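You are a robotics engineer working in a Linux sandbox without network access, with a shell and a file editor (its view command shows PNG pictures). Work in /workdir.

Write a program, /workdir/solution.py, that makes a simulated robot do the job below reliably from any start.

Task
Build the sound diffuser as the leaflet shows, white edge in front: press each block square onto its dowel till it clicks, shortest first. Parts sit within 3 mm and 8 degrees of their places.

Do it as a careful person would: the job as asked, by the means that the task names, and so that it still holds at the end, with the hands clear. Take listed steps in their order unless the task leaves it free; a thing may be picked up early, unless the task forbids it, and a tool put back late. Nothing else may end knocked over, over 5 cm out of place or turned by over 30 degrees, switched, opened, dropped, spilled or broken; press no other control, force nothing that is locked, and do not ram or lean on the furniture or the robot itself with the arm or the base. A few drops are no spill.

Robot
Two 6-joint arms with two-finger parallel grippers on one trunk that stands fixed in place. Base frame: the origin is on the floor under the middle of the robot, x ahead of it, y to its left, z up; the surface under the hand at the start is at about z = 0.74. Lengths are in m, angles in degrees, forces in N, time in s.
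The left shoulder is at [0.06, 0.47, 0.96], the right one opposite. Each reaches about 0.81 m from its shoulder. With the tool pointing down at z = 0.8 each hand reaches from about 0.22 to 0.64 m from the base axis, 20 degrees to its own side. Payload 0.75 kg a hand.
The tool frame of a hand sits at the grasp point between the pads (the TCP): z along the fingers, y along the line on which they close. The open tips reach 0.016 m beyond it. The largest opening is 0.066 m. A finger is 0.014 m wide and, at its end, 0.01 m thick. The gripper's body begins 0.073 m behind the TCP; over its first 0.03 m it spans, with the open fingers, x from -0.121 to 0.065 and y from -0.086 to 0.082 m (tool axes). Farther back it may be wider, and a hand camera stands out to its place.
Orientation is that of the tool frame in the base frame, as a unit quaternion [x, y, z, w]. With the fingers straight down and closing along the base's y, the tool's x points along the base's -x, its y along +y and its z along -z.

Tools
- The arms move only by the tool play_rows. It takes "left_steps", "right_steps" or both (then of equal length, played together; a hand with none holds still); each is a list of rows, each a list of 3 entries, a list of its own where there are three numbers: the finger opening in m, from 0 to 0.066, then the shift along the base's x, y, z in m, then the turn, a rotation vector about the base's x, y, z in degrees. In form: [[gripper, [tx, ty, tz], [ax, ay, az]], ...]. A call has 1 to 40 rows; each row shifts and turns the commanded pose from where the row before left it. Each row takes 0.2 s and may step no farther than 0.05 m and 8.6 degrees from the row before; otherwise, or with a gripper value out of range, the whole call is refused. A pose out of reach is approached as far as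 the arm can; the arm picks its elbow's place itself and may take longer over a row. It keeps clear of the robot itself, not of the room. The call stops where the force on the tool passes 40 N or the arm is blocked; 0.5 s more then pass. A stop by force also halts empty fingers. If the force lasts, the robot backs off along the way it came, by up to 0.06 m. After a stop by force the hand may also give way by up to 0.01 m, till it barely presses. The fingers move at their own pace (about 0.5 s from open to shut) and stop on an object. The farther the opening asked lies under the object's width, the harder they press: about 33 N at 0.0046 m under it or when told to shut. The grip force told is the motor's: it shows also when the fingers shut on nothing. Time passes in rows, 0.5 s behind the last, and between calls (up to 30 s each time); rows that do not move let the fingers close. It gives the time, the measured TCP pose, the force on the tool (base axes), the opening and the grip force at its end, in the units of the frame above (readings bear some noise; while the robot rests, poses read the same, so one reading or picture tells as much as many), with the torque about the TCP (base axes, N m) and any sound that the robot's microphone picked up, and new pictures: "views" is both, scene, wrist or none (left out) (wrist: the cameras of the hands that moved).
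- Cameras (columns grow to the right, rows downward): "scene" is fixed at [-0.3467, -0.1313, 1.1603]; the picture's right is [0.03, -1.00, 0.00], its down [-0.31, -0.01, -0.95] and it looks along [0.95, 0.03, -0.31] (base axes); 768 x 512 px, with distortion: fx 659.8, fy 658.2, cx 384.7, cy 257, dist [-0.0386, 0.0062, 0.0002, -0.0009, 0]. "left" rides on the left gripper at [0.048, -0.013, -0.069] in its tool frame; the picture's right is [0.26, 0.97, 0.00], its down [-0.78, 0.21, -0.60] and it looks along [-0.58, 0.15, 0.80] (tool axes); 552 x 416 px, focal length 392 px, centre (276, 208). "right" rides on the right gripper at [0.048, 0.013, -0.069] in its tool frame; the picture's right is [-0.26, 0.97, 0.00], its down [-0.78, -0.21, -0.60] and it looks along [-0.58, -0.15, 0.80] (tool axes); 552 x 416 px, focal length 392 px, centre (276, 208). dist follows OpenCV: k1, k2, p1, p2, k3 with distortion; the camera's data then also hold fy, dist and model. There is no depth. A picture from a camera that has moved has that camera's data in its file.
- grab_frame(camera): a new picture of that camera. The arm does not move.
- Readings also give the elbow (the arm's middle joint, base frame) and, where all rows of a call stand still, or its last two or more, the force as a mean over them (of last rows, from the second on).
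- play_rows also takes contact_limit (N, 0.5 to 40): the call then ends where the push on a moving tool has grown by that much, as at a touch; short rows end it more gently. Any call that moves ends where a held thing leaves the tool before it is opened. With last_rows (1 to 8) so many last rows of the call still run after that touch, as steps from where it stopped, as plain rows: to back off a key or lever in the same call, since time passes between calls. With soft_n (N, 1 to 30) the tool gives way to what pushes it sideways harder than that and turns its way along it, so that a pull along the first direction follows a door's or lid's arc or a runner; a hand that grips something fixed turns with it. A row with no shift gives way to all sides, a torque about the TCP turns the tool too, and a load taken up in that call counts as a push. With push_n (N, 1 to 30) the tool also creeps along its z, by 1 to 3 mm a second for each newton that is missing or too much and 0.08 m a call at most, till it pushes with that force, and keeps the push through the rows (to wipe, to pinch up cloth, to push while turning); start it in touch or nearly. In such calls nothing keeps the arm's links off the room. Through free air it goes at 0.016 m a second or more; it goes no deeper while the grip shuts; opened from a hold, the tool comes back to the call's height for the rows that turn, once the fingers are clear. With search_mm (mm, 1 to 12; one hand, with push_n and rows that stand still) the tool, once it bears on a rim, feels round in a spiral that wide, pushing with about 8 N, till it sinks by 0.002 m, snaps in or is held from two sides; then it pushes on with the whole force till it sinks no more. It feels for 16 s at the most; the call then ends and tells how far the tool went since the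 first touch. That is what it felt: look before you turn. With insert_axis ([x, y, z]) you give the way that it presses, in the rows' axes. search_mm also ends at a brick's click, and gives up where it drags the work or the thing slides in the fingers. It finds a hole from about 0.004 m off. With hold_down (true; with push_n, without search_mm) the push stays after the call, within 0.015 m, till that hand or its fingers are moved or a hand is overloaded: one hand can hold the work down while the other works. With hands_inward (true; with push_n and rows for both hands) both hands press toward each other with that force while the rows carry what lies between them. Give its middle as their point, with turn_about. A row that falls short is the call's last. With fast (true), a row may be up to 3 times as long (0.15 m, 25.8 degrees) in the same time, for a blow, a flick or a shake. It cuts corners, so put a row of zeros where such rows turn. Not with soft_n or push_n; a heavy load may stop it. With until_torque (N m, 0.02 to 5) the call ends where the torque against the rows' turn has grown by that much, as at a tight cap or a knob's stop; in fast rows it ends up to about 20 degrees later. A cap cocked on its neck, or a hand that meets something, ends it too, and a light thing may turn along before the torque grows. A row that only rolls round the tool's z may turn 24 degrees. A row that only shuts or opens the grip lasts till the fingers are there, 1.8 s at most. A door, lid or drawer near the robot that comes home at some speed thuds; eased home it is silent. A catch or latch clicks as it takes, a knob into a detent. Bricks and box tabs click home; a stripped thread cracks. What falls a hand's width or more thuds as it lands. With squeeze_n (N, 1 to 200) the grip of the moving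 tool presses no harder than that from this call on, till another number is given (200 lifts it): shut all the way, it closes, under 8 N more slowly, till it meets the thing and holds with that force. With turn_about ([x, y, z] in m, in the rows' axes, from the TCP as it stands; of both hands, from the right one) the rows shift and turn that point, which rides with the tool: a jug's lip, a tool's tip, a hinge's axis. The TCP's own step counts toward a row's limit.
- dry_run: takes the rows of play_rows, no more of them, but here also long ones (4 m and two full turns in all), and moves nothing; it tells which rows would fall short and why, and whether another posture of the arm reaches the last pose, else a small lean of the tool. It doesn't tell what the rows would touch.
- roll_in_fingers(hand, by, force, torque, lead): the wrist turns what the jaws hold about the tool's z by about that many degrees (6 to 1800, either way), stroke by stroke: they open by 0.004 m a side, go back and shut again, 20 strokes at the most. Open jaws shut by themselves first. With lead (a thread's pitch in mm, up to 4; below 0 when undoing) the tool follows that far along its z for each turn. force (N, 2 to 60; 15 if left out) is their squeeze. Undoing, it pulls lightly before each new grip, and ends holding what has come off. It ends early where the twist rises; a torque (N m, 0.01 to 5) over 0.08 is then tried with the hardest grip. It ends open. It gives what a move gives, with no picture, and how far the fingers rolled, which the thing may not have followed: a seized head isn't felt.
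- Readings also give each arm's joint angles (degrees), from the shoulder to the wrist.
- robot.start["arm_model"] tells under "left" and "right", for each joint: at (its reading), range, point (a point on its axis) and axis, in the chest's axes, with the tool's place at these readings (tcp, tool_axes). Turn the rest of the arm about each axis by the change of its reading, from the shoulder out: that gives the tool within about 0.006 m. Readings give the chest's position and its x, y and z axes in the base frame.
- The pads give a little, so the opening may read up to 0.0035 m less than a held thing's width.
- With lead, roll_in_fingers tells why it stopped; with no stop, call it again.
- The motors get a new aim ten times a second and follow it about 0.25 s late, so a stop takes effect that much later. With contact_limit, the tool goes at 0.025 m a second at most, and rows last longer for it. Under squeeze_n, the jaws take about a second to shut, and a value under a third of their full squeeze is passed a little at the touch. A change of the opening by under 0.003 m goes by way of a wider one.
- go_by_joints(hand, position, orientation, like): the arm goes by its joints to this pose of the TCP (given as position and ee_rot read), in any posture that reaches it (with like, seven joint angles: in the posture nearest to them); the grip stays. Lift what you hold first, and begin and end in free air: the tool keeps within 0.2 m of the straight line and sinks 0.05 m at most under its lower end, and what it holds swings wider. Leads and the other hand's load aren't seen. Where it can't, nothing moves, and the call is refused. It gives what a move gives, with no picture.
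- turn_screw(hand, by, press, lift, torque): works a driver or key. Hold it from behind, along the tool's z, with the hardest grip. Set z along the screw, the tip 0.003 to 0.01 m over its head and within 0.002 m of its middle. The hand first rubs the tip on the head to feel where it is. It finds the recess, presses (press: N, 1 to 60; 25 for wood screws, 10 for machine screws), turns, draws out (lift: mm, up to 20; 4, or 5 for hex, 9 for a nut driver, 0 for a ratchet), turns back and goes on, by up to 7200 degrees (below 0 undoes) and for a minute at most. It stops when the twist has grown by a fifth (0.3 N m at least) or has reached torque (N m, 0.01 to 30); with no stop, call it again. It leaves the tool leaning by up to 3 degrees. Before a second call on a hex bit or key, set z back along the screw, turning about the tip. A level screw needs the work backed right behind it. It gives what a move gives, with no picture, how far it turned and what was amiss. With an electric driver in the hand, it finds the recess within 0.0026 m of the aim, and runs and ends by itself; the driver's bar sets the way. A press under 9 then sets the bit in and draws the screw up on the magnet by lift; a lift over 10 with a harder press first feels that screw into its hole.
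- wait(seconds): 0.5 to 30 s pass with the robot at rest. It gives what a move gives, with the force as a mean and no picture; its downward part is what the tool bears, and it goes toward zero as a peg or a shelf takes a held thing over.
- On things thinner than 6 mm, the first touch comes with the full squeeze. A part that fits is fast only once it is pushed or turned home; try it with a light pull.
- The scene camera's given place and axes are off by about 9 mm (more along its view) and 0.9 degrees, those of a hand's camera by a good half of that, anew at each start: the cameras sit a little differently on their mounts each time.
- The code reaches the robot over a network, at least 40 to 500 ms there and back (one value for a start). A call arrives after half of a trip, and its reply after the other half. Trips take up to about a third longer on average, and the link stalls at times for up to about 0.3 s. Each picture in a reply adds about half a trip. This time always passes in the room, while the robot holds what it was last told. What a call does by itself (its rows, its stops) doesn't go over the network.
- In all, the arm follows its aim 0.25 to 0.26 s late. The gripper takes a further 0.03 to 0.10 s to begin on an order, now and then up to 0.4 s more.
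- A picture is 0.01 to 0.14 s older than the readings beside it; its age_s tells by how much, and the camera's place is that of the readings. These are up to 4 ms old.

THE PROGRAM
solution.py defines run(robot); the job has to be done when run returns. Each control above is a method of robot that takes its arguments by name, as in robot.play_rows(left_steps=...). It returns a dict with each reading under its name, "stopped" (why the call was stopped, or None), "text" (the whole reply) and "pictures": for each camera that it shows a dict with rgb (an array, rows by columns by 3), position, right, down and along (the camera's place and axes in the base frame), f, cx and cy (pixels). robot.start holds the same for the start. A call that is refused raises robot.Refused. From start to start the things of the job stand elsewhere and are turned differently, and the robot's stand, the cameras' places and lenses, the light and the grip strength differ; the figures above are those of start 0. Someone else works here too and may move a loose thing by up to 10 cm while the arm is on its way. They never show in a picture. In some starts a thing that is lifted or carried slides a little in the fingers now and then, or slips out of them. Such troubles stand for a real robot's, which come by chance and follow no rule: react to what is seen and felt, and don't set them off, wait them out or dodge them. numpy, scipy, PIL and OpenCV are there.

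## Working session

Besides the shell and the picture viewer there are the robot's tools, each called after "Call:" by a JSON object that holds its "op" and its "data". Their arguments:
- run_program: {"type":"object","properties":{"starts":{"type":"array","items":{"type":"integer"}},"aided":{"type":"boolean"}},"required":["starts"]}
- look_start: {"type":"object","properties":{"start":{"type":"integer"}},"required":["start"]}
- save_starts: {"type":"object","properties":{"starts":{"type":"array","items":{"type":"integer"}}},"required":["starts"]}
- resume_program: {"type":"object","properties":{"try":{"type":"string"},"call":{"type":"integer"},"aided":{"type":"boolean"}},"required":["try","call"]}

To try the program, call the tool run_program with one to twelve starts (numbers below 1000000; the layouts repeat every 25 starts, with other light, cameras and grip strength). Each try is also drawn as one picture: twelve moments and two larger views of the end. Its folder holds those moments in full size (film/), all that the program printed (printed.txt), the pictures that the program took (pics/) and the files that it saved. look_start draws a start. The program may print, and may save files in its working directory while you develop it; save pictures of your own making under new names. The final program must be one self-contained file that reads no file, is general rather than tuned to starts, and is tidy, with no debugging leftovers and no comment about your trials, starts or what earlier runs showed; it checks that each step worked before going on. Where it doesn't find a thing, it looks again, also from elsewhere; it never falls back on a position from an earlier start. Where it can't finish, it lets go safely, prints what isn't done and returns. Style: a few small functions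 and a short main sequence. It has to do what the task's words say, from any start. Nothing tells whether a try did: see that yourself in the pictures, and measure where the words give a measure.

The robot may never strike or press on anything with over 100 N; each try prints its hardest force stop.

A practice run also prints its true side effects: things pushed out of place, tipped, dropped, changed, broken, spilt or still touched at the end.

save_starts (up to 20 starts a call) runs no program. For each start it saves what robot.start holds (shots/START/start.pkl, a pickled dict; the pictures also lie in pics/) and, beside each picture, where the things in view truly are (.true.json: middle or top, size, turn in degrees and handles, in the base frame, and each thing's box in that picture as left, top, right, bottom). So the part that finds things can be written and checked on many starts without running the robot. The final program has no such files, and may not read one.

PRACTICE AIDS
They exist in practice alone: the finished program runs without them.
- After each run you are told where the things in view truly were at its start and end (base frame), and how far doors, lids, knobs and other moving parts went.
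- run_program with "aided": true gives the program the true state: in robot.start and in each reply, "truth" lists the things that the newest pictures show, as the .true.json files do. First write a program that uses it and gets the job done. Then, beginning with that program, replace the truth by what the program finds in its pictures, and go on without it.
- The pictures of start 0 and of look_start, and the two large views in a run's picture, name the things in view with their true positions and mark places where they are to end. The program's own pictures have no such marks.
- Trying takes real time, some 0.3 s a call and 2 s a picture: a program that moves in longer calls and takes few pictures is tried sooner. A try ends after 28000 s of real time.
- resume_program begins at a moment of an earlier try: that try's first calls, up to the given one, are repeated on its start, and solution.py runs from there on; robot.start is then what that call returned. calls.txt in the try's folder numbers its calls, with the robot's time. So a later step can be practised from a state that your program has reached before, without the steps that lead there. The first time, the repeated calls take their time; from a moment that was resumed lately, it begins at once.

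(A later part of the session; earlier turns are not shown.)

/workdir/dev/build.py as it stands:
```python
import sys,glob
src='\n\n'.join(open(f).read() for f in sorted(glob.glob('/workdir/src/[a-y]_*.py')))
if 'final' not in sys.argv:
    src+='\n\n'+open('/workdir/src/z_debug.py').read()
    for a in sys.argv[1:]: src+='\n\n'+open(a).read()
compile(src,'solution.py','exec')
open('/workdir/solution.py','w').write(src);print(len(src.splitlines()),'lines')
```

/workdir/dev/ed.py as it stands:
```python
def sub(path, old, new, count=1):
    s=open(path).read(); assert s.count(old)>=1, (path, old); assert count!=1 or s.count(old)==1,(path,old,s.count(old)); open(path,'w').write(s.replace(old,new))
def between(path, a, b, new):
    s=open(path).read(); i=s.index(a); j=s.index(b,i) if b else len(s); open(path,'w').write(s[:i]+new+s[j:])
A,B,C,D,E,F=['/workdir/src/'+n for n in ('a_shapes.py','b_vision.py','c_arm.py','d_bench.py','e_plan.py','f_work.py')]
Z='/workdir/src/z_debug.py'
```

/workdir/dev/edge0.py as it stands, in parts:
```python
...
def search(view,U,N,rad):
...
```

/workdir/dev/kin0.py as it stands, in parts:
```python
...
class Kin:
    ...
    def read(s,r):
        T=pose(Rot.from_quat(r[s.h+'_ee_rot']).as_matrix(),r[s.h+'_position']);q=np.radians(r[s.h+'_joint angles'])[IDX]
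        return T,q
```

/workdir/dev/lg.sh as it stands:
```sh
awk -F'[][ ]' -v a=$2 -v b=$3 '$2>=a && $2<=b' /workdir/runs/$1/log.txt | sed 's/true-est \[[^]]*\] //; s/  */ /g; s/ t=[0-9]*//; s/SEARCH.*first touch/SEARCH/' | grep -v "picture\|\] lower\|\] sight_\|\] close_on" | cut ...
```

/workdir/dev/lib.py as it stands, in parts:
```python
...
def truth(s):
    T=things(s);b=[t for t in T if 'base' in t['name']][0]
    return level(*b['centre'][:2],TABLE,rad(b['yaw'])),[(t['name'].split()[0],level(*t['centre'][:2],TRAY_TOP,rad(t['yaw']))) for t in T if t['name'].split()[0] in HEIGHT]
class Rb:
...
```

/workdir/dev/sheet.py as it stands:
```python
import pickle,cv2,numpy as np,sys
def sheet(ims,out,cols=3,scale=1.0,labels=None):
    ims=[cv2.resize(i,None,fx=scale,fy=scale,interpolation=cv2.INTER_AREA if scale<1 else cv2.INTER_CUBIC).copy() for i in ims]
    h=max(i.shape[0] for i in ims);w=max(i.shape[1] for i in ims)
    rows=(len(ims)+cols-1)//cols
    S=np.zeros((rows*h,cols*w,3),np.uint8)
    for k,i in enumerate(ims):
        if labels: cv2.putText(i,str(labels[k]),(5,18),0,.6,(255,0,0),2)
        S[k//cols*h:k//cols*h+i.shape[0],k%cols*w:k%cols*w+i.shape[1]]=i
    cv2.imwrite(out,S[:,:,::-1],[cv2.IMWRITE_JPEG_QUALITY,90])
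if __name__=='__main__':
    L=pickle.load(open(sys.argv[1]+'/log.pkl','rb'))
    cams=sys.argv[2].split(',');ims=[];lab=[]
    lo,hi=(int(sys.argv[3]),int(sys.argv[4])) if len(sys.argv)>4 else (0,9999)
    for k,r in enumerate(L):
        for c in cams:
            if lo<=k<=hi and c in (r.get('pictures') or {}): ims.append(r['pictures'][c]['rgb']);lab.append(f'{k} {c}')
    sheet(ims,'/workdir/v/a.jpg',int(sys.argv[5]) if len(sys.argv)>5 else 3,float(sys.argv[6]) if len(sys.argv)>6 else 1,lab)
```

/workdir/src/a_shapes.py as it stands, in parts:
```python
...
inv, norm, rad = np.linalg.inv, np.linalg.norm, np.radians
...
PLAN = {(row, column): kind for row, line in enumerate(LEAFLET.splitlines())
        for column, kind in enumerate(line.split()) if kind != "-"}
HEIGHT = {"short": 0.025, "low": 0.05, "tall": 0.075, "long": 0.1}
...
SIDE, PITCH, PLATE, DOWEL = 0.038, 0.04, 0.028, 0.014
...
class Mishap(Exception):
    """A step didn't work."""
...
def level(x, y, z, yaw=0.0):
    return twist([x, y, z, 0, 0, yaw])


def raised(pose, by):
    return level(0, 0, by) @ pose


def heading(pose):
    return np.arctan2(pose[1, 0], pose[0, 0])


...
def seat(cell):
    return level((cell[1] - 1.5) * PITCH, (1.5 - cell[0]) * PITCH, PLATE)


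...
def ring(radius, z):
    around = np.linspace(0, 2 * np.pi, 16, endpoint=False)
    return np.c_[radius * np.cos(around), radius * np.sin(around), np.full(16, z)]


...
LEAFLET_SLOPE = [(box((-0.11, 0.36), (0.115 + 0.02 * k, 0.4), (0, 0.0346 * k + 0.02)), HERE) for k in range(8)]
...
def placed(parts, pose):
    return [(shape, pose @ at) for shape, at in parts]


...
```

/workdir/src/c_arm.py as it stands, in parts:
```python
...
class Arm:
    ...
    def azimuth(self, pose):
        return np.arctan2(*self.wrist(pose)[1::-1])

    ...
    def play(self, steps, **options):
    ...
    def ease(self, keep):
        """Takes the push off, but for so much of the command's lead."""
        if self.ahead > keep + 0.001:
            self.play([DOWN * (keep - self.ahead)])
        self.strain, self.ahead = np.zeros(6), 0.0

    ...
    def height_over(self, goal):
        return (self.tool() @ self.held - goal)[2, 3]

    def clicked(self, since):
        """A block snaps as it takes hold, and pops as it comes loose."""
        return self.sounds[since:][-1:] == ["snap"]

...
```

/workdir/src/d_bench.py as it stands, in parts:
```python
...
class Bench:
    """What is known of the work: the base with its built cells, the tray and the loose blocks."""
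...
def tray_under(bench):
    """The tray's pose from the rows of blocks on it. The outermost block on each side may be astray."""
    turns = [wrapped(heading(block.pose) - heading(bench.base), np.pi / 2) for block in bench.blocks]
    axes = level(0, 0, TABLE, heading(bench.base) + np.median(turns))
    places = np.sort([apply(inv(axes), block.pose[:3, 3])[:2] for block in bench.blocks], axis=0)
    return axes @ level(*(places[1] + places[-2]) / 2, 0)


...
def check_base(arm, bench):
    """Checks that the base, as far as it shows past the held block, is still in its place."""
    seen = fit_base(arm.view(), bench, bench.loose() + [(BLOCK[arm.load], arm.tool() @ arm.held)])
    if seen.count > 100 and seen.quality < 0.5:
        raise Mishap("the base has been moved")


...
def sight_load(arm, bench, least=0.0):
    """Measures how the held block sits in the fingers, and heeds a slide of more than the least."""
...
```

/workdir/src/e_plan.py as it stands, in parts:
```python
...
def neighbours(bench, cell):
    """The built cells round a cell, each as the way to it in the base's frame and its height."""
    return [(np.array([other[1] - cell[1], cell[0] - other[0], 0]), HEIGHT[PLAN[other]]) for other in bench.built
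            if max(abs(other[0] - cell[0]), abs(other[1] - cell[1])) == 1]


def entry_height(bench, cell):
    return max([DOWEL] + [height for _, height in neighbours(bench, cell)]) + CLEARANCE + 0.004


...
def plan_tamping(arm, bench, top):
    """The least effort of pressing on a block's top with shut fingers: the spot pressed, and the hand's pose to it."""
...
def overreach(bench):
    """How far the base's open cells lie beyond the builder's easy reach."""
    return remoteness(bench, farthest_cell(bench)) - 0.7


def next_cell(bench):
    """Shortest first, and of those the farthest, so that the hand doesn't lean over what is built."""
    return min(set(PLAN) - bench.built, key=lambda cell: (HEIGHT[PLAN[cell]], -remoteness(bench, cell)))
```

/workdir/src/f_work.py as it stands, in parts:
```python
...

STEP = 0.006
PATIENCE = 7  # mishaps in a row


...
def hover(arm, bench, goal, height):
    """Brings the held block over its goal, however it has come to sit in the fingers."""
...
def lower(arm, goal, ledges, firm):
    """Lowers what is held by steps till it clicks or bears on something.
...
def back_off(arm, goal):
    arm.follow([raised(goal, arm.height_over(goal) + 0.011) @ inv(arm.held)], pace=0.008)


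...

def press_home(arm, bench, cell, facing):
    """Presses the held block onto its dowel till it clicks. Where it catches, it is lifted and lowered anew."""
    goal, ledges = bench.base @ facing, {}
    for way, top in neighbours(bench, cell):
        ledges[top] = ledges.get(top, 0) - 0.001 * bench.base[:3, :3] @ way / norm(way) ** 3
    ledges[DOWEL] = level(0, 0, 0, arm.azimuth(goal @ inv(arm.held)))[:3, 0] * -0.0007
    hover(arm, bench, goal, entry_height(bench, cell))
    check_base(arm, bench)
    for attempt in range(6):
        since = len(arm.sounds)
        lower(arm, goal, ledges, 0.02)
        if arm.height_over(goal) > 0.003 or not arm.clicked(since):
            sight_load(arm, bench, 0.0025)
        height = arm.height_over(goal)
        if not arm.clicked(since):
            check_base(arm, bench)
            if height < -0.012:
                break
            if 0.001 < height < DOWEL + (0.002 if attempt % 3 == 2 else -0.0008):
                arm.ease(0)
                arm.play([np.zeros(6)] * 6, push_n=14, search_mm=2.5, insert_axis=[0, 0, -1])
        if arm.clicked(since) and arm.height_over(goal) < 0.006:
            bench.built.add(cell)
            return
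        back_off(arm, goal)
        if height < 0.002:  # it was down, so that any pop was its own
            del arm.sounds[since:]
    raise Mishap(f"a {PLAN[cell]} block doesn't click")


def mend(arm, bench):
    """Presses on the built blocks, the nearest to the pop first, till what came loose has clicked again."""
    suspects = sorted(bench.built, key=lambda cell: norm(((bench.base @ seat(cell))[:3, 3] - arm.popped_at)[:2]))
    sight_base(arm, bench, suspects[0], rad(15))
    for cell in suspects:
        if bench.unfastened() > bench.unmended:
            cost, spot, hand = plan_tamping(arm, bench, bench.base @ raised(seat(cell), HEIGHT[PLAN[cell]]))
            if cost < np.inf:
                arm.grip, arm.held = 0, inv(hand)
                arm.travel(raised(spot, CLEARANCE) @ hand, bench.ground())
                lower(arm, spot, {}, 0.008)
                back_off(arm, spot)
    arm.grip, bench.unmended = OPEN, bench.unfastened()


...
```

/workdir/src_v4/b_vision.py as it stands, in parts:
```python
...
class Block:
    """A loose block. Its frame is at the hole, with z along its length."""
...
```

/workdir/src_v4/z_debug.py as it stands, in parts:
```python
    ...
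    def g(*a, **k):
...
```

```bash
cd /workdir; grep -n "HEARD\|mend\|press_home\|draw_base" runs/027_start66/log.txt | sed 's/  */ /g' | cut -c1-70 | paste -sd'|' | cut -c1-2500; n=$(grep -n "pop" runs/027_start66/log.txt | head -1 | cut -d: -f1); sed -n "$((n-32)),$((n+12))p" runs/027_start66/log.txt | sed 's/  */ /g' | cut -c1-130; echo; n=$(grep -n "come down" runs/027_start67/log.txt | head -1 | cut -d: -f1); sed -n "$((n-22)),$((n+14))p" runs/027_start67/log.txt | sed 's/  */ /g' | cut -c1-230
```

```text
44:[19 t=140] draw_base |65:[52 t=211] press_home (0, 2) short|85:[66 t=234] HEARD snap STOPPED None|98:[86 t=275] press_home (1, 0) short|115:[97 t=292] HEARD snap STOPPED None|128:[116 t=333] press_home (3, 3) short|145:[127 t=351] HEARD snap STOPPED None|158:[147 t=394] press_home (3, 1) short|176:[159 t=414] HEARD snap STOPPED None|189:[175 t=449] press_home (0, 3) low|208:[188 t=469] HEARD snap STOPPED None|221:[205 t=504] press_home (0, 1) low|289:[239 t=560] HEARD snap STOPPED stopped in row 6 (right hand): it s|303:[255 t=594] press_home (2, 2) low|323:[269 t=616] HEARD snap STOPPED None|360:[312 t=706] press_home (3, 0) low|377:[323 t=723] HEARD snap STOPPED None|414:[360 t=806] press_home (0, 0) tall|437:[377 t=830] HEARD snap STOPPED None|474:[416 t=916] press_home (1, 3) tall|502:[434 t=946] HEARD snap STOPPED stopped in row 6 (right hand): it s|540:[472 t=1030] press_home (1, 1) tall|596:[506 t=1085] HEARD pop, pop, snap STOPPED stopped in row 6 (right |600:[508 t=1088] mend |634:[538 t=1132] HEARD snap STOPPED None|716:[619 t=1280] press_home (3, 2) tall|738:[635 t=1303] HEARD snap STOPPED None|775:[667 t=1377] press_home (1, 2) long|822:[696 t=1416] HEARD snap STOPPED None|859:[730 t=1491] press_home (2, 3) long|914:[767 t=1540] HEARD snap STOPPED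 None|945:[795 t=1607] press_home (2, 0) long|988:[822 t=1645] HEARD snap STOPPED stopped in row 6 (right hand): it 
[490 t=1056] est [-1.7 -2.9 15.3] [-0.3 -0.3 -0.1] F [ 1.7 -0.9 1.9]
[490 t=1056] sight_load 
[491 t=1057] picture 100 right
[491 t=1057] -> fit q 0.92 n 198 (590.4 -67.0 782.8 y48.4 t0.8)
[491 t=1057] -> held changed [-0. 0. 0.] [ 0. 0. -0.]
[491 t=1057] picture 101 right
[491 t=1057] back_off 
[492 t=1059] est [-3.6 -1.6 25.6] [-0.4 0. 0.3] F [-1.9 0. -3.8]
[492 t=1059] lower 
[493 t=1060] est [-2.7 -0.1 26.9] [-0.5 -0.1 0.3] F [-1.1 -1. -5.1]
[494 t=1062] est [-0.8 1.2 23.7] [-0.2 -0.4 0.2] F [-7. 1.1 0.4]
[495 t=1063] est [-2.2 -0.5 14.7] [-0. 0.4 0. ] F [-10.3 2.8 0.3]
[496 t=1064] est [ 1. -2. 13.5] [-0.2 -0.3 -0.1] F [-3. 0.2 3.7]
[496 t=1064] sight_load 
[497 t=1065] picture 102 right
[497 t=1065] -> fit q 0.93 n 200 (592.0 -64.5 781.4 y48.3 t0.9)
[497 t=1065] -> held changed [-0. 0. 0.] [ 0. 0. -0.]
[497 t=1065] picture 103 right
[497 t=1065] back_off 
[498 t=1068] est [ 1. -2.2 20.8] [-0.2 0.3 -0.2] F [-2.1 -0. -4.3]
[498 t=1068] lower 
[499 t=1069] est [ 1.1 -2.1 21.4] [-0.2 0.3 -0.2] F [ 0.3 -0.9 -3.5]
[500 t=1070] est [ 1.2 -1.7 21.9] [-0.4 0.2 -0.2] F [ 1.8 -1.5 -4.1]
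[501 t=1071] est [ 1.2 -1.7 22.2] [-0.4 0.2 -0.2] F [ 1.6 -1.6 -3.6]
[502 t=1072] est [ 1.2 -1. 19.9] [-0.2 -0.2 -0.5] F [ 9.3 -4. -0.1]
[503 t=1073] est [ 0.6 1.1 14. ] [-0.1 -0.5 -0.3] F [ 4.7 -2.5 4.7]
[503 t=1073] sight_load 
[504 t=1074] picture 104 right
[504 t=1074] -> fit q 0.93 n 199 (589.4 -62.9 782.2 y48.0 t0.9)
[504 t=1074] -> held changed [-0. 0. 0.] [ 0. 0. -0.]
[504 t=1074] picture 105 right
[505 t=1076] est [ 0.9 1.2 14.1] [-0.1 -0.7 -0.2] F [ 4.3 -1. 1.3]
[506 t=1085] HEARD pop, pop, snap STOPPED stopped in row 6 (right hand): it sank and bears again, or is held from two sides; the c
[506 t=1085] SEARCH ["right joints allow a turn about the tool's z of: [190.0, -150.0]", 'the right tool went since the first touc
[506 t=1085] est [ 2.2 -0. -0.2] [0.1 0.3 0.3] F [-5.2 0.1 2.8]
[506 t=1085] release 
[508 t=1088] mend 
[508 t=1088] sight_base 
[510 t=1092] picture 106 right
[510 t=1092] -> fit q 0.86 n 1310 (590.7 -92.5 740.3 y-41.9 t0.1)
[510 t=1092] -> (590.7 -92.5 740.3 y-41.9 t0.1)
[511 t=1096] lower 
[512 t=1097] tip [590. -63.6 856.2] F [1.5 2. 2.2]
[513 t=1098] tip [587.8 -62.7 849.7] F [2.2 1.9 2. ]
[514 t=1099] tip [588.5 -63.1 844.9] F [1.7 1. 3.3]

[315 t=670] est [-1.5 0. 23.1] [-0. 0.2 0. ] F [-1.3 1.2 0.7]
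[316 t=671] est [-0.9 0.1 18.4] [ 0. 0.1 -0.1] F [0.4 0.8 1.3]
[317 t=672] est [-0.2 0.6 13.6] [ 0.2 0.1 -0.2] F [ 0.5 -0.9 1. ]
[318 t=673] est [ 2. 0.1 12.6] [-0.1 -0.6 -0. ] F [ 2.4 -2.1 9.5]
[319 t=674] est [ 4.4 -0.6 11.7] [-0.4 -1.3 0.1] F [ 0.6 -0.9 9.8]
[319 t=674] sight_load 
[320 t=675] picture 73 right
[320 t=675] -> fit q 0.99 n 200 (677.2 -239.8 776.9 y33.7 t2.4)
[320 t=675] -> held changed [-4.1 0.3 0.3] [ 0.2 3.5 -0.3]
[320 t=675] picture 74 right
[321 t=676] est [-5.8 -0.1 6.7] [ 0. 3.6 -0.2] F [-0.8 0.9 -1.3]
[322 t=679] HEARD snap STOPPED stopped in row 6 (right hand): it sank and bears again, or is held from two sides; the commanded pose is now the measured one
[322 t=679] SEARCH ["right joints allow a turn about the tool's z of: [190.0, -150.0]", 'the right tool went since the first touch: [0.0002, -0.0003, -0.0006]', 'heard: snap', 'stopped in row 6 (right hand): it sank and bears agai
[322 t=679] est [-6.8 -0.3 -0.1] [ 0.2 4.5 -0. ] F [-4.6 1.4 3.4]
[322 t=679] release 
[324 t=682] move_block 
[324 t=682] pick left tall (443.7 51.7 749.0 y-46.1 t0.0) lean 16 roll 3
[324 t=682] sight_block 
[326 t=693] picture 75 left
[327 t=697] picture 76 left
[327 t=697] -> (443.2 51.6 748.8 y-45.2 t0.0)
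[329 t=701] close_on 
[332 t=705] MISHAP the left hand has come down on something
[332 t=705] let_go 
[334 t=708] sight_base 
[336 t=717] picture 77 right
[336 t=717] -> fit q 0.87 n 1634 (625.7 -200.7 740.2 y-57.0 t0.3)
[336 t=717] -> (625.7 -200.7 740.2 y-57.0 t0.3)
[336 t=717] survey 
[337 t=723] picture 78 right
[338 t=730] picture 79 right
[338 t=730] -> missing {} tray (443.3 2.3 740.0 y-45.4 t0.0)
 long(504 106 749) tall(426 100 749) tall(444 52 749) long(542 52 749) long(446 152 749)
[338 t=730] move_block 
[338 t=730] pick left tall (443.8 51.9 749.0 y-45.7 t0.0) lean 16 roll 3
[338 t=730] sight_block 
[340 t=740] picture 80 left
```

```bash
cd /workdir; sh dev/lg.sh 027_start66 472 490 110; sed -n 600,716p runs/027_start66/log.txt | grep -B1 "back_off\|HEARD" | grep -v "back_off\|^--" | sed 's/  */ /g' | cut -c1-90; python - <<'E'
import pickle
L=pickle.load(open('/workdir/runs/027_start66/log.pkl','rb'))
print([l for l in L['calls'][505]['text'].splitlines() if not l.startswith(('left_','chest'))])
E
sh dev/lg.sh 027_start66 205 240 110
```

```text
[472] press_home (1, 1) tall
[473] est [ 2.1 0.2 93.4] [ 1.3 0.4 -0.5] F [-4.4 1.4 0.3]
[473] -> fit q 0.98 n 197 (590.0 -62.2 861.6 y47.7 t1.9)
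[473] -> held changed [-0.3 0.5 0.1] [0.3 0.6 0.1]
[474] est [ 1.9 1.2 89.2] [1.2 0.4 0. ] F [14.2 -3.8 -0.2]
[475] est [ 0.5 1.6 82.7] [ 0.7 0.1 -0.1] F [13.3 -3.3 -0.8]
[476] est [-0.1 1.1 82.9] [0.6 0.3 0.2] F [13.4 -2.7 -0. ]
[477] est [-0.4 -1.1 82.9] [ 0.5 0.2 -0. ] F [ 7.9 -1.3 -1.2]
[478] est [ 1. -2. 80.6] [ 0.1 -0.3 0.4] F [12.1 -1.9 -0.4]
[479] est [-1. -0.7 72.5] [0.1 0. 0.1] F [13.4 -3.2 -1.4]
[480] est [-1.7 -1.3 68.1] [-0.2 0.2 0.1] F [ 1.7 -0.7 2.1]
[481] est [-0.3 1.1 61.8] [-0.1 -0.3 0.1] F [ 1.7 -0.7 1.3]
[482] est [-0.3 1.8 57.2] [ 0. -0.3 0. ] F [ 1.7 -0.2 2.3]
[483] est [-1.6 1.6 53.6] [0. 0.1 0.1] F [-1.2 0.8 1.7]
[484] est [-1.8 0.3 49.5] [-0.2 0.1 0.2] F [ 2.5 -1.1 2.4]
[485] est [-1.4 0.1 42.1] [-0.1 0.1 0.1] F [2.5 0.2 1.8]
[486] est [-0.6 0.1 35.9] [ 0.1 0. -0. ] F [-0.3 1.4 1.4]
[487] est [-0.2 0.4 30.2] [ 0.2 0.1 -0.2] F [-1.8 0.9 1.5]
[488] est [ 0.8 -0.9 25.8] [ 0.3 -0.2 -0.2] F [ 2.5 -0.6 2.2]
[489] est [-1.1 -1. 20.2] [ 0.2 0. -0. ] F [ 2.2 -0.5 1.4]
[490] est [-1.7 -2.9 15.3] [-0.3 -0.3 -0.1] F [ 1.7 -0.9 1.9]
[516 t=1102] tip [591.5 -62.1 842.7] F [0.6 2.8 8.2]
[532 t=1123] tip [553.4 -28.9 792.4] F [-9.1 -8.9 10.2]
[537 t=1131] tip [585.9 -8.2 842.9] F [-1.3 -0.9 1.8]
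[538 t=1132] HEARD snap STOPPED None
[538 t=1132] tip [587.2 -8. 843. ] F [1. 1.5 3.8]
[546 t=1144] tip [ 595.1 -120. 817.2] F [-3.5 -3.4 9. ]
[553 t=1155] tip [ 643. -109.3 842.3] F [-1.2 0.5 8.3]
[565 t=1172] tip [ 545.7 -130.6 792.5] F [0.1 0.1 8.6]
[573 t=1184] tip [507.4 -97. 817.4] F [ 1.5 0.8 12.1]
[583 t=1198] tip [ 598.4 -176. 791.9] F [ 1.6 -1.5 13.5]
['t: 1085.1', 'right_position: [0.5758, -0.0563, 0.8425]', 'right_ee_rot: [-0.367, 0.885, 0.156, 0.239]', 'right_ft_force: [-3.5, -3.8, 2.8]', 'right_mean force: [-0.53, -1.79, 8.23]', 'right_torque: [0.18, -0.46, -0.21]', 'right_gripper_width: 0.0371', 'right_finger_force: 33.3', 'right_joint angles: [35.4, 51.4, 0.0, 56.3, 16.4, 42.1, -18.9]', 'right_elbow: [0.2784, -0.3123, 1.0998]', "right joints allow a turn about the tool's z of: [190.0, -150.0]", 'the right tool went since the first touch: [0.0024, 0.0, -0.0139]', 'heard: pop, pop, snap', 'stopped in row 6 (right hand): it sank and bears again, or is held from two sides; the commanded pose is now the measured one']
[205] press_home (0, 1) low
[206] est [ 3.8 -2. 79.8] [ 1.2 0.4 -0.4] F [0.2 0.5 2.1]
[207] est [ 1.5 1.5 61.4] [0.3 0.4 0.1] F [14.7 -2.9 -2.5]
[208] est [-4. 1.6 37.4] [0. 0.4 0. ] F [ 9.4 -2.2 -0.4]
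[208] -> fit q 0.99 n 190 (612.8 -35.5 806.9 y47.8 t0.6)
[208] -> held changed [1. 0.6 1.8] [ 0.6 0.2 -0.3]
[209] est [ 0.6 0.2 41.8] [-0.1 -0.4 -0.2] F [2.5 0.1 0.5]
[210] est [ 3. 0.2 43.4] [-0.3 -1.3 -0.1] F [1.9 1. 1.7]
[211] -> fit q 0.97 n 192 (618.2 -32.5 810.8 y48.0 t1.3)
[211] -> held changed [-0. 0. 0.] [0. 0. 0.]
[211] back_off 
[212] est [ 1.2 -1.3 60.5] [-0.6 -0.7 0.1] F [-0.3 0.7 -4. ]
[213] est [ 2.7 -0. 62.3] [-0.1 -1. -0. ] F [-5.5 1.8 -0.2]
[214] est [ 1.5 -0.4 55.4] [-0.2 -0.6 -0.1] F [-7.1 1.6 0.3]
[215] est [-1.4 0.4 47.9] [ 0. 0. -0.2] F [ 1.7 -1.3 1.5]
[216] est [-0.1 1.9 43.4] [ 0.2 -0.1 0.2] F [-7. 2.1 2.4]
[217] est [-0.6 0.8 34.3] [-0.1 0.4 0.3] F [-11.8 2.4 0.4]
[218] est [-0.9 0.5 28.3] [-0.1 -0. 0.2] F [ 4. -0.9 0.9]
[219] est [ 1.1 -0.5 24.7] [-0.2 -0.2 0. ] F [-7. 1. 1.8]
[220] -> fit q 0.99 n 192 (617.9 -34.2 792.4 y48.1 t0.6)
[220] -> held changed [-0. 0. 0.] [0. 0. 0.]
[220] back_off 
[221] est [-1.1 -0.1 36.5] [-0.2 0.2 0.2] F [-1.5 0.7 -4.4]
[222] est [ 1.4 0.9 37.5] [ 0.3 -0.6 -0.2] F [-4.9 0.3 2.2]
[223] est [-0.4 0.4 27.1] [0. 0.2 0. ] F [-11.1 2.6 0.5]
[224] est [ 0.9 1.4 25. ] [ 0.3 -0.2 0.1] F [ 3.1 -0. 0.5]
[225] -> fit q 0.98 n 192 (615.9 -33.6 792.3 y48.1 t0.1)
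[225] -> held changed [-0. 0. 0.] [0. 0. 0.]
[225] back_off 
[226] est [ 3.6 0.4 37.9] [ 0.5 -0.5 -0.5] F [ 7.5 -1.8 -2.7]
[227] est [ 1.7 2. 33.6] [ 0.5 -0.3 0.2] F [2.2 0.1 1.7]
[228] est [-0.1 -0.7 28.2] [-0.5 -0.2 0.3] F [ 2.3 -0.9 1.4]
[229] est [ 0.6 0.4 24.8] [ 0.1 -0.4 -0. ] F [-5.5 1.6 1.8]
[230] -> fit q 0.99 n 192 (616.4 -34.2 790.9 y47.9 t0.3)
[230] -> held changed [-0. 0. 0.] [0. 0. 0.]
[230] back_off 
[231] est [-1.8 -0.9 31.2] [-0.2 0.2 0.1] F [-1.4 -0.5 -4.7]
[232] est [-0.5 1.1 33.3] [-0.2 0. 0.1] F [ 2.5 -1.6 -2.8]
[233] est [ 1.9 1.4 31.9] [-0.2 -0.6 0.1] F [-5.7 0.9 0.8]
[234] est [-0.6 -0.4 23.1] [-0.3 0.2 0.3] F [-12.5 2.5 1.3]
[235] est [-1.7 0.3 18.8] [0.1 0.1 0. ] F [ 3.3 -0.1 1.8]
[236] est [-1.2 0.4 13.1] [0.1 0.1 0.1] F [-0.3 0.5 2.1]
[237] -> fit q 0.98 n 192 (615.8 -35.4 780.5 y48.2 t0.3)
[237] -> held changed [-0. 0. 0.] [0. 0. 0.]
[238] est [-1. -0.3 12.5] [-0. 0. 0.1] F [ 3.4 -0.5 1.3]
[239] HEARD snap STOPPED stopped in row 6 (right hand): it sank and bears again, or is held from two sides; th
[239] SEARCH: [0.0016, 0.0011, -0.0005]', 'heard: snap', 'stopped in row 6 (right hand): it sank and bears aga
[239] est [ 0.2 -0.3 0.7] [0.3 1.2 0.2] F [-6.9 0.9 2.6]
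[239] release 
```

```bash
cd /workdir/dev; cat > t_search.py <<'E'
from lib import *
import collections
rows=[];tops=[];n=0;attempts=collections.Counter()
for run in sorted(glob.glob('/workdir/runs/0[12]*')):
    k=int(run.split('/')[-1][:3])
    if k<17 or k==22 or not os.path.exists(run+'/log.txt'): continue
    L=open(run+'/log.txt').read().splitlines();inp=False
    for i,l in enumerate(L):
        if 'press_home' in l: inp=True;n+=1;cell=l.split('press_home')[1];est=[];na=0
        if ('] '+' '*0 in l) and re.search(r'\] +(release|let_go)',l) and inp: inp=False;attempts[na]+=1
        if not inp:
            if 'pop' in l and 'HEARD' in l: print('POP outside',run[-11:],l[:60])
            continue
        m=re.search(r'\] +est \[([^\]]*)\] \[([^\]]*)\] F \[([^\]]*)\]',l)
        if m: est.append([float(x) for g in m.groups() for x in g.split()])
        if re.search(r'\] +lower',l): na+=1
        if 'back_off' in l: tops.append(est[-1])
        if 'pop' in l and 'HEARD' in l: print('POP',run[-11:],cell,l[:50].replace('  ',''),'search' if 'STOPPED stopped' in l else '',est[-1])
        if 'SEARCH' in l: rows.append((est[-1][2],'snap' in L[i-1] and 'HEARD' in L[i-1],'pop' in L[i-1],est[-1][:2],na,run[-11:]))
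print(n,'presses',sorted(attempts.items()))
for lo,hi in((-5,6),(6,11),(11,13.2),(13.2,20)):
    r=[x for x in rows if lo<=x[0]<hi and x[5]!='026_start12'];print(lo,hi,len(r),'snap',sum(x[1] for x in r),'pop',sum(x[2] for x in r))
T=np.array(tops);print('back-off heights',np.histogram(T[:,2],[-10,5,12,17,22,28,45,55,70,80,110])[0])
print([(t[0],t[1]) for t in tops if 12<t[2]<17][:70])
E
python t_search.py
```

```text
POP 023_start50  (2, 0) long [654 t=1371]HEARD pop STOPPED None  [-0.4, 0.2, 13.9, 0.0, -0.2, 0.2, -0.3, 0.1, 2.0]
POP 023_start50  (2, 0) long [733 t=1526]HEARD pop, pop STOPPED None  [-5.8, -1.7, 13.3, -0.2, 3.1, -0.3, 1.7, -0.3, 4.9]
POP 023_start50  (2, 0) long [836 t=1699]HEARD pop STOPPED None  [-2.6, 0.8, 13.5, 0.0, 2.5, 0.3, -0.2, 1.1, 1.3]
POP 023_start50  (2, 0) long [856 t=1735]HEARD pop STOPPED None  [0.9, 0.4, 13.4, 0.1, -0.4, -0.1, -0.6, 0.9, 3.9]
POP 023_start50  (2, 0) long [927 t=1857]HEARD pop STOPPED None  [-4.7, 0.1, 13.4, 0.2, 3.0, 0.1, -1.0, 1.3, 2.8]
POP 023_start50  (2, 0) long [1042 t=2056]HEARD pop STOPPED None  [-1.3, -1.8, 13.7, -0.5, -0.0, 0.2, -1.3, 1.0, 2.1]
POP 023_start50  (2, 0) long [1163 t=2281]HEARD pop STOPPED None  [-5.1, -2.0, 13.4, -0.1, 2.7, 0.0, 2.0, -0.7, 4.2]
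POP 023_start51  (2, 0) long [808 t=1726]HEARD pop STOPPED None  [4.3, 0.6, 12.3, 0.3, 0.1, -1.3, 7.9, -0.2, 8.7]
POP 023_start51  (2, 0) long [884 t=1872]HEARD pop STOPPED None  [-2.9, -0.1, 14.4, -0.2, 1.7, 0.7, 1.3, 0.6, 2.1]
POP 023_start51  (2, 0) long [980 t=2037]HEARD pop STOPPED None  [-1.1, -0.1, 14.0, -0.3, -0.1, -0.1, 0.8, -2.0, 0.9]
POP 023_start51  (2, 0) long [1075 t=2202]HEARD pop STOPPED None  [1.0, -0.5, 13.1, 0.2, 1.6, -1.2, 6.2, 0.5, 8.8]
POP 023_start51  (2, 0) long [1229 t=2489]HEARD pop STOPPED None  [-0.7, -0.1, 13.9, 0.2, 0.0, 0.1, -2.1, -0.5, 0.9]
POP 023_start51  (2, 0) long [1328 t=2658]HEARD pop STOPPED None  [0.5, -0.9, 14.3, 0.1, -0.1, -0.1, -2.1, 0.9, 0.8]
POP outside 023_start53 [402 t=785]    HEARD pop STOPPED None
POP outside /025_start5 [657 t=1597]    HEARD pop STOPPED None
POP 027_start66  (1, 1) tall [506 t=1085]HEARD pop, pop, snap STOPPED stopp search [0.9, 1.2, 14.1, -0.1, -0.7, -0.2, 4.3, -1.0, 1.3]
635 presses [(0, 69), (1, 449), (2, 63), (3, 30), (4, 4), (5, 3), (6, 17)]
-5 6 10 snap 9 pop 0
6 11 12 snap 12 pop 0
11 13.2 25 snap 25 pop 0
13.2 20 41 snap 9 pop 12
back-off heights [  2  35 116   0  44   3  34   0  14   0]
[(0.7, 1.6), (0.0, 1.9), (0.7, 0.1), (0.8, -1.3), (1.4, 0.4), (0.5, -0.6), (0.2, -0.4), (-1.4, 0.6), (-0.1, 1.3), (2.2, 0.7), (-0.0, -0.2), (0.7, 2.2), (-0.8, -1.5), (-0.5, 0.8), (0.6, 0.8), (2.1, -0.0), (-0.9, -1.9), (-0.1, -0.9), (1.5, -1.5), (1.4, 0.6), (1.6, 0.2), (1.4, -0.0), (1.6, 0.0), (0.7, 1.4), (0.5, 0.3), (2.8, 0.6), (2.1, -0.3), (0.2, -0.3), (3.7, -0.8), (-1.2, 1.6), (0.2, 0.2), (3.4, -0.5), (2.4, -0.5), (3.0, -0.1), (3.3, 0.1), (2.3, -0.5), (3.5, -1.5), (0.6, -0.6), (-0.0, -2.5), (3.4, -2.5), (4.9, -0.5), (2.0, -0.7), (1.6, 0.5), (-1.3, -2.5), (-0.4, -0.1), (1.9, -0.2), (-0.5, -0.4), (-1.7, 0.1), (-0.1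, 0.7), (-0.0, 0.4), (4.3, 0.6), (-0.4, -0.7), (3.1, 0.5), (2.3, 0.1), (-0.6, -1.6), (1.3, 0.4), (2.3, 0.8), (2.6, -0.3), (-0.5, 2.5), (-1.7, -1.3), (0.7, -0.1), (2.7, 0.5), (0.3, -0.5), (2.7, -0.7), (6.0, 0.2), (3.3, -0.2), (1.6, -0.5), (1.0, -0.5), (5.1, -1.2), (0.6, 0.0)]
```

```bash
cd /workdir/dev; cat > t_search2.py <<'E'
from lib import *
out=[]
for run in sorted(glob.glob('/workdir/runs/0[12]*')):
    k=int(run.split('/')[-1][:3])
    if k<17 or k==22 or run.endswith(('023_start50','023_start51','026_start12')) or not os.path.exists(run+'/log.pkl'): continue
    C=pickle.load(open(run+'/log.pkl','rb'))['calls']
    L=open(run+'/log.txt').read().splitlines();est=None;last=[]
    for i,l in enumerate(L):
        m=re.search(r'\] +est \[([^\]]*)\]',l)
        if m: est=[float(x) for x in m.group(1).split()]
        if 'SEARCH' in l:
            n=int(l[1:].split()[0])-1;c=C[n];w=re.search(r'touch: (\[[^\]]*\])',c['text'] or '')
            out.append((est[2],round(c['t']-C[n-1]['t'],1),round(norm((c['tool']-C[n-1]['tool'])[:2,3])*1000,1),c['heard']))
for o in sorted(out,key=lambda o:o[0]): print(o,end=' ')
E
python t_search2.py
```

```text
(-0.6, 17.9, np.float64(4.3), None) (1.8, 3.4, np.float64(2.3), 'snap') (2.6, 3.3, np.float64(1.0), 'snap') (3.8, 6.7, np.float64(0.6), 'snap') (4.3, 2.6, np.float64(1.4), 'snap') (4.7, 3.5, np.float64(0.9), 'snap') (5.5, 3.2, np.float64(1.9), 'snap') (5.7, 2.7, np.float64(0.6), 'snap') (5.7, 3.0, np.float64(3.2), 'snap') (5.8, 5.7, np.float64(0.8), 'snap') (6.7, 3.1, np.float64(0.6), 'snap') (6.9, 3.4, np.float64(2.5), 'snap') (7.8, 3.1, np.float64(3.3), 'snap') (8.2, 3.3, np.float64(2.5), 'snap') (8.8, 2.8, np.float64(1.0), 'snap') (9.0, 3.1, np.float64(1.6), 'snap') (9.3, 2.6, np.float64(0.8), 'snap') (9.9, 3.4, np.float64(2.5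), 'snap') (9.9, 3.4, np.float64(2.1), 'snap') (10.5, 2.9, np.float64(1.0), 'snap') (10.9, 3.1, np.float64(1.3), 'snap') (11.0, 2.9, np.float64(1.0), 'snap') (11.4, 3.2, np.float64(1.2), 'snap') (11.9, 3.2, np.float64(2.6), 'snap') (11.9, 3.5, np.float64(1.3), 'snap') (12.0, 3.6, np.float64(0.6), 'snap') (12.0, 2.7, np.float64(1.9), 'snap') (12.1, 3.5, np.float64(1.3), 'snap') (12.2, 3.9, np.float64(1.6), 'snap') (12.3, 2.8, np.float64(1.1), 'snap') (12.4, 3.5, np.float64(1.7), 'snap') (12.4, 3.2, np.float64(1.2), 'snap') (12.5, 3.1, np.float64(1.4), 'snap') (12.5, 3.0, np.float64(1.3), 'snap') (12.5, 3.5, np.float64(2.3), 'snap') (12.6, 3.3, np.float64(1.0), 'snap') (12.6, 3.0, np.float64(0.7), 'snap') (12.6, 3.1, np.float64(1.7), 'snap') (12.6, 3.4, np.float64(1.7), 'snap') (12.7, 3.5, np.float64(1.2), 'snap') (12.7, 3.3, np.float64(2.3), 'snap') (12.8, 3.0, np.float64(1.1), 'snap') (12.8, 3.1, np.float64(1.2), 'snap') (12.9, 3.6, np.float64(1.9), 'snap') (12.9, 4.0, np.float64(2.3), 'snap') (13.2, 3.3, np.float64(2.0), 'snap') (13.6, 3.8, np.float64(3.1), 'snap') (13.7, 3.9, np.float64(2.3), 'snap') (13.8, 3.1, np.float64(3.3), 'snap') (14.1, 4.7, np.float64(4.5), 'snap') (14.1, 8.8, np.float64(2.9), 'pop, pop, snap') (14.2, 3.0, np.float64(2.5), 'snap') (14.3, 3.4, np.float64(2.3), 'snap') (16.8, 10.5, np.float64(2.6), 'snap') 
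```

```bash
cd /workdir/dev; cat > t_tamp2.py <<'E'
from lib import *
for s in (0,2,5,6,12,13,14,16,17,21):
    b=Bench(Rb(s));B,bl=truth(s);b.base=B;b.blocks=[Block(k,p) for k,p in bl];b.tray=tray_under(b);b.surveyed=True;b.blocks=[]
    b.leaflet=placed(LEAFLET_SLOPE,level(*B[:3,3],heading(b.tray)))
    ex=overreach(b)
    if ex>.028: b.base=level(*-b.tray[:3,1]*min(ex,.04))@b.base
    tot=r=e=0;miss=[]
    while len(b.built)<15:
        c=next_cell(b);b.built.add(c)
        for o in b.built:
            if o!=c and max(abs(o[0]-c[0]),abs(o[1]-c[1]))==1:
                top=b.base@raised(seat(o),HEIGHT[PLAN[o]]);tot+=1
                if plan_tamping(b.arms[0],b,top)[0]<np.inf: r+=1
                elif plan_tamping(b.arms[1],b,top)[0]<np.inf: e+=1
                else: miss.append('%d%d<%d%d'%(*o,*c))
    print(s,tot,r,e,miss,flush=True)
E
time python t_tamp2.py
```

```text
0 34 30 0 ['02<13', '02<11', '03<12', '02<12']
2 34 27 1 ['02<13', '02<11', '01<12', '03<12', '02<12', '31<20']
5 34 26 2 ['02<13', '02<11', '03<12', '02<12', '31<20', '10<20']
6 34 27 0 ['02<13', '01<11', '02<11', '01<12', '03<12', '02<12', '13<23']
12 34 26 1 ['02<13', '01<11', '02<11', '01<12', '03<12', '02<12', '31<20']
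13 34 25 1 ['03<13', '02<13', '01<11', '02<11', '01<12', '03<12', '02<12', '31<20']
14 34 25 3 ['02<13', '02<11', '03<12', '02<12', '13<23', '31<20']
16 34 26 1 ['02<13', '01<11', '02<11', '01<12', '03<12', '02<12', '13<23']
17 34 26 0 ['02<13', '01<11', '02<11', '01<12', '03<12', '02<12', '31<20', '10<20']
21 34 25 1 ['03<13', '02<13', '01<11', '02<11', '01<12', '03<12', '02<12', '31<20']
real	1m51.581s
user	1m47.487s
sys	0m0.416s
```

```bash
cd /workdir/dev; python - <<'E'
from lib import *
C=pickle.load(open('/workdir/runs/027_start67/log.pkl','rb'))['calls']
for i in list(range(327,333))+list(range(341,348)):
    c=C[i];print(i+1,c['side'],c['stack'][-1:],c['tool'][:3,3]*1000,c['steps'].sum(0)[:3]*1000,c['force'],c['width'])
import collections
for run in sorted(glob.glob('/workdir/runs/027*'))+sorted(glob.glob('/workdir/runs/021*')):
    C=pickle.load(open(run+'/log.pkl','rb'))['calls']
    f=np.array([c['force'][2] for c in C if c['stack'] and c['stack'][-1] in('close_on','pick','sight_block','sight_base','survey')]);print(run[-11:],np.sort(f)[-4:],end=' ')
E
```

```text
328 left ['pick'] [438.98  57.73 869.19] [ 39.   -29.88   2.54] [-4.4, 3.8, 1.7] 0.0561
329 left ['pick'] [443.78  51.83 863.91] [ 1.64 -9.88 -4.18] [-3.5, 5.4, 0.9] 0.0561
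330 left ['close_on'] [441.48  53.67 849.76] [ -5.38   4.84 -19.48] [1.0, -0.8, 2.3] 0.0561
331 left ['close_on'] [441.07  53.68 834.06] [ -0.7   -0.09 -16.17] [1.5, -1.2, 1.9] 0.0561
332 left ['close_on'] [441.92  52.43 832.91] [ 0.01  0.01 -9.49] [-2.3, 2.2, 13.6] 0.0561
333 left ['let_go'] [441.46  50.37 832.49] [0. 0. 0.] [-2.6, 0.6, 11.6] 0.066
342 left ['pick'] [438.76  56.03 868.41] [ 39.76 -29.77   1.57] [-2.9, 2.9, 1.0] 0.0561
343 left ['pick'] [442.2   51.75 863.41] [ 2.37 -2.53 -7.47] [-1.6, 0.8, 1.5] 0.0561
344 left ['close_on'] [442.91  52.38 849.53] [ -1.03   1.94 -14.71] [1.9, -0.6, 2.0] 0.0561
345 left ['close_on'] [441.45  53.94 834.18] [ -1.91   1.2  -15.85] [1.2, -1.3, 2.8] 0.0561
346 left ['close_on'] [440.75  54.74 824.11] [-0.42 -0.47 -9.52] [0.9, -0.6, 2.2] 0.0561
347 left ['close_on'] [440.25  54.58 823.17] [0. 0. 0.] [-0.8, -0.3, 4.3] 0.0373
348 left ['put_down'] [466.65 -22.25 928.82] [ 23.64 -77.24 118.35] [5.9, -6.5, 1.3] 0.0373
027_start60 [3.4 5.7 7.4 7.9] 027_start61 [4.5 6.3 8.5 8.8] 027_start62 [4.5 4.8 5.5 7.5] 027_start63 [4.  4.1 4.2 5.1] 027_start64 [5.8 6.  6.1 6.3] 027_start65 [4.5 5.1 6.2 7.8] 027_start66 [4.8 5.  5.4 6.1] 027_start67 [ 5.3  5.9  6.4 13.6] 021_start40 [4.1 4.8 4.8 5. ] 021_start43 [3.8 4.7 4.7 5.9] 021_start44 [3.8 3.9 3.9 5.3] 021_start45 [4.8 5.5 6.5 7. ] 021_start47 [4.9 4.9 5.  6.7] 021_start48 [5.5 5.6 6.4 6.5] 
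```

```bash
cd /workdir/dev; python - <<'E'
from ed import *
between(F,'def press_home','def mend','''def try_pressing(arm, bench, goal, ledges):
    """Lowers the held block once. Tells whether it has clicked home, and else lifts it a little."""
    since = len(arm.sounds)
    lower(arm, goal, ledges, 0.02)
    if arm.height_over(goal) > 0.003 or not arm.clicked(since):
        sight_load(arm, bench, 0.0025)
    height = arm.height_over(goal)
    if not arm.clicked(since):
        check_base(arm, bench)
        if height < -0.012:
            raise Mishap("the block has met no dowel")
        if 0.001 < height < DOWEL - 0.0008:  # feeling round from higher up would knock the neighbours loose
            arm.ease(0)
            arm.play([np.zeros(6)] * 6, push_n=14, search_mm=1.5, insert_axis=[0, 0, -1])
    if arm.clicked(since) and arm.height_over(goal) < 0.006:
        return True
    back_off(arm, goal)
    if height < 0.002:  # it was down, so that any pop was its own
        del arm.sounds[since:]
    return False


def press_home(arm, bench, cell, facing):
    """Presses the held block onto its dowel till it clicks. Where it keeps catching, the aim is varied."""
    goal, ledges = bench.base @ facing, {}
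    for way, top in neighbours(bench, cell):
        ledges[top] = ledges.get(top, 0) - 0.001 * bench.base[:3, :3] @ way / norm(way) ** 3
    short_of_it = level(0, 0, 0, arm.azimuth(goal @ inv(arm.held)))[:3, 0] * -0.0007
    hover(arm, bench, goal, entry_height(bench, cell))
    check_base(arm, bench)
    for aside in AIMS:
        if try_pressing(arm, bench, goal, ledges | {DOWEL: short_of_it + aside}):
            return bench.built.add(cell)
    raise Mishap(f"a {PLAN[cell]} block doesn't click")


''')
sub(F,'STEP = 0.006\n','STEP = 0.006\nAIMS = np.vstack([np.zeros((4, 3)), ring(0.0012, 0)[[0, 6, 12, 2, 8, 14, 4, 10]]])\n')
E
cd ..; python dev/build.py
```

```text
1559 lines
```

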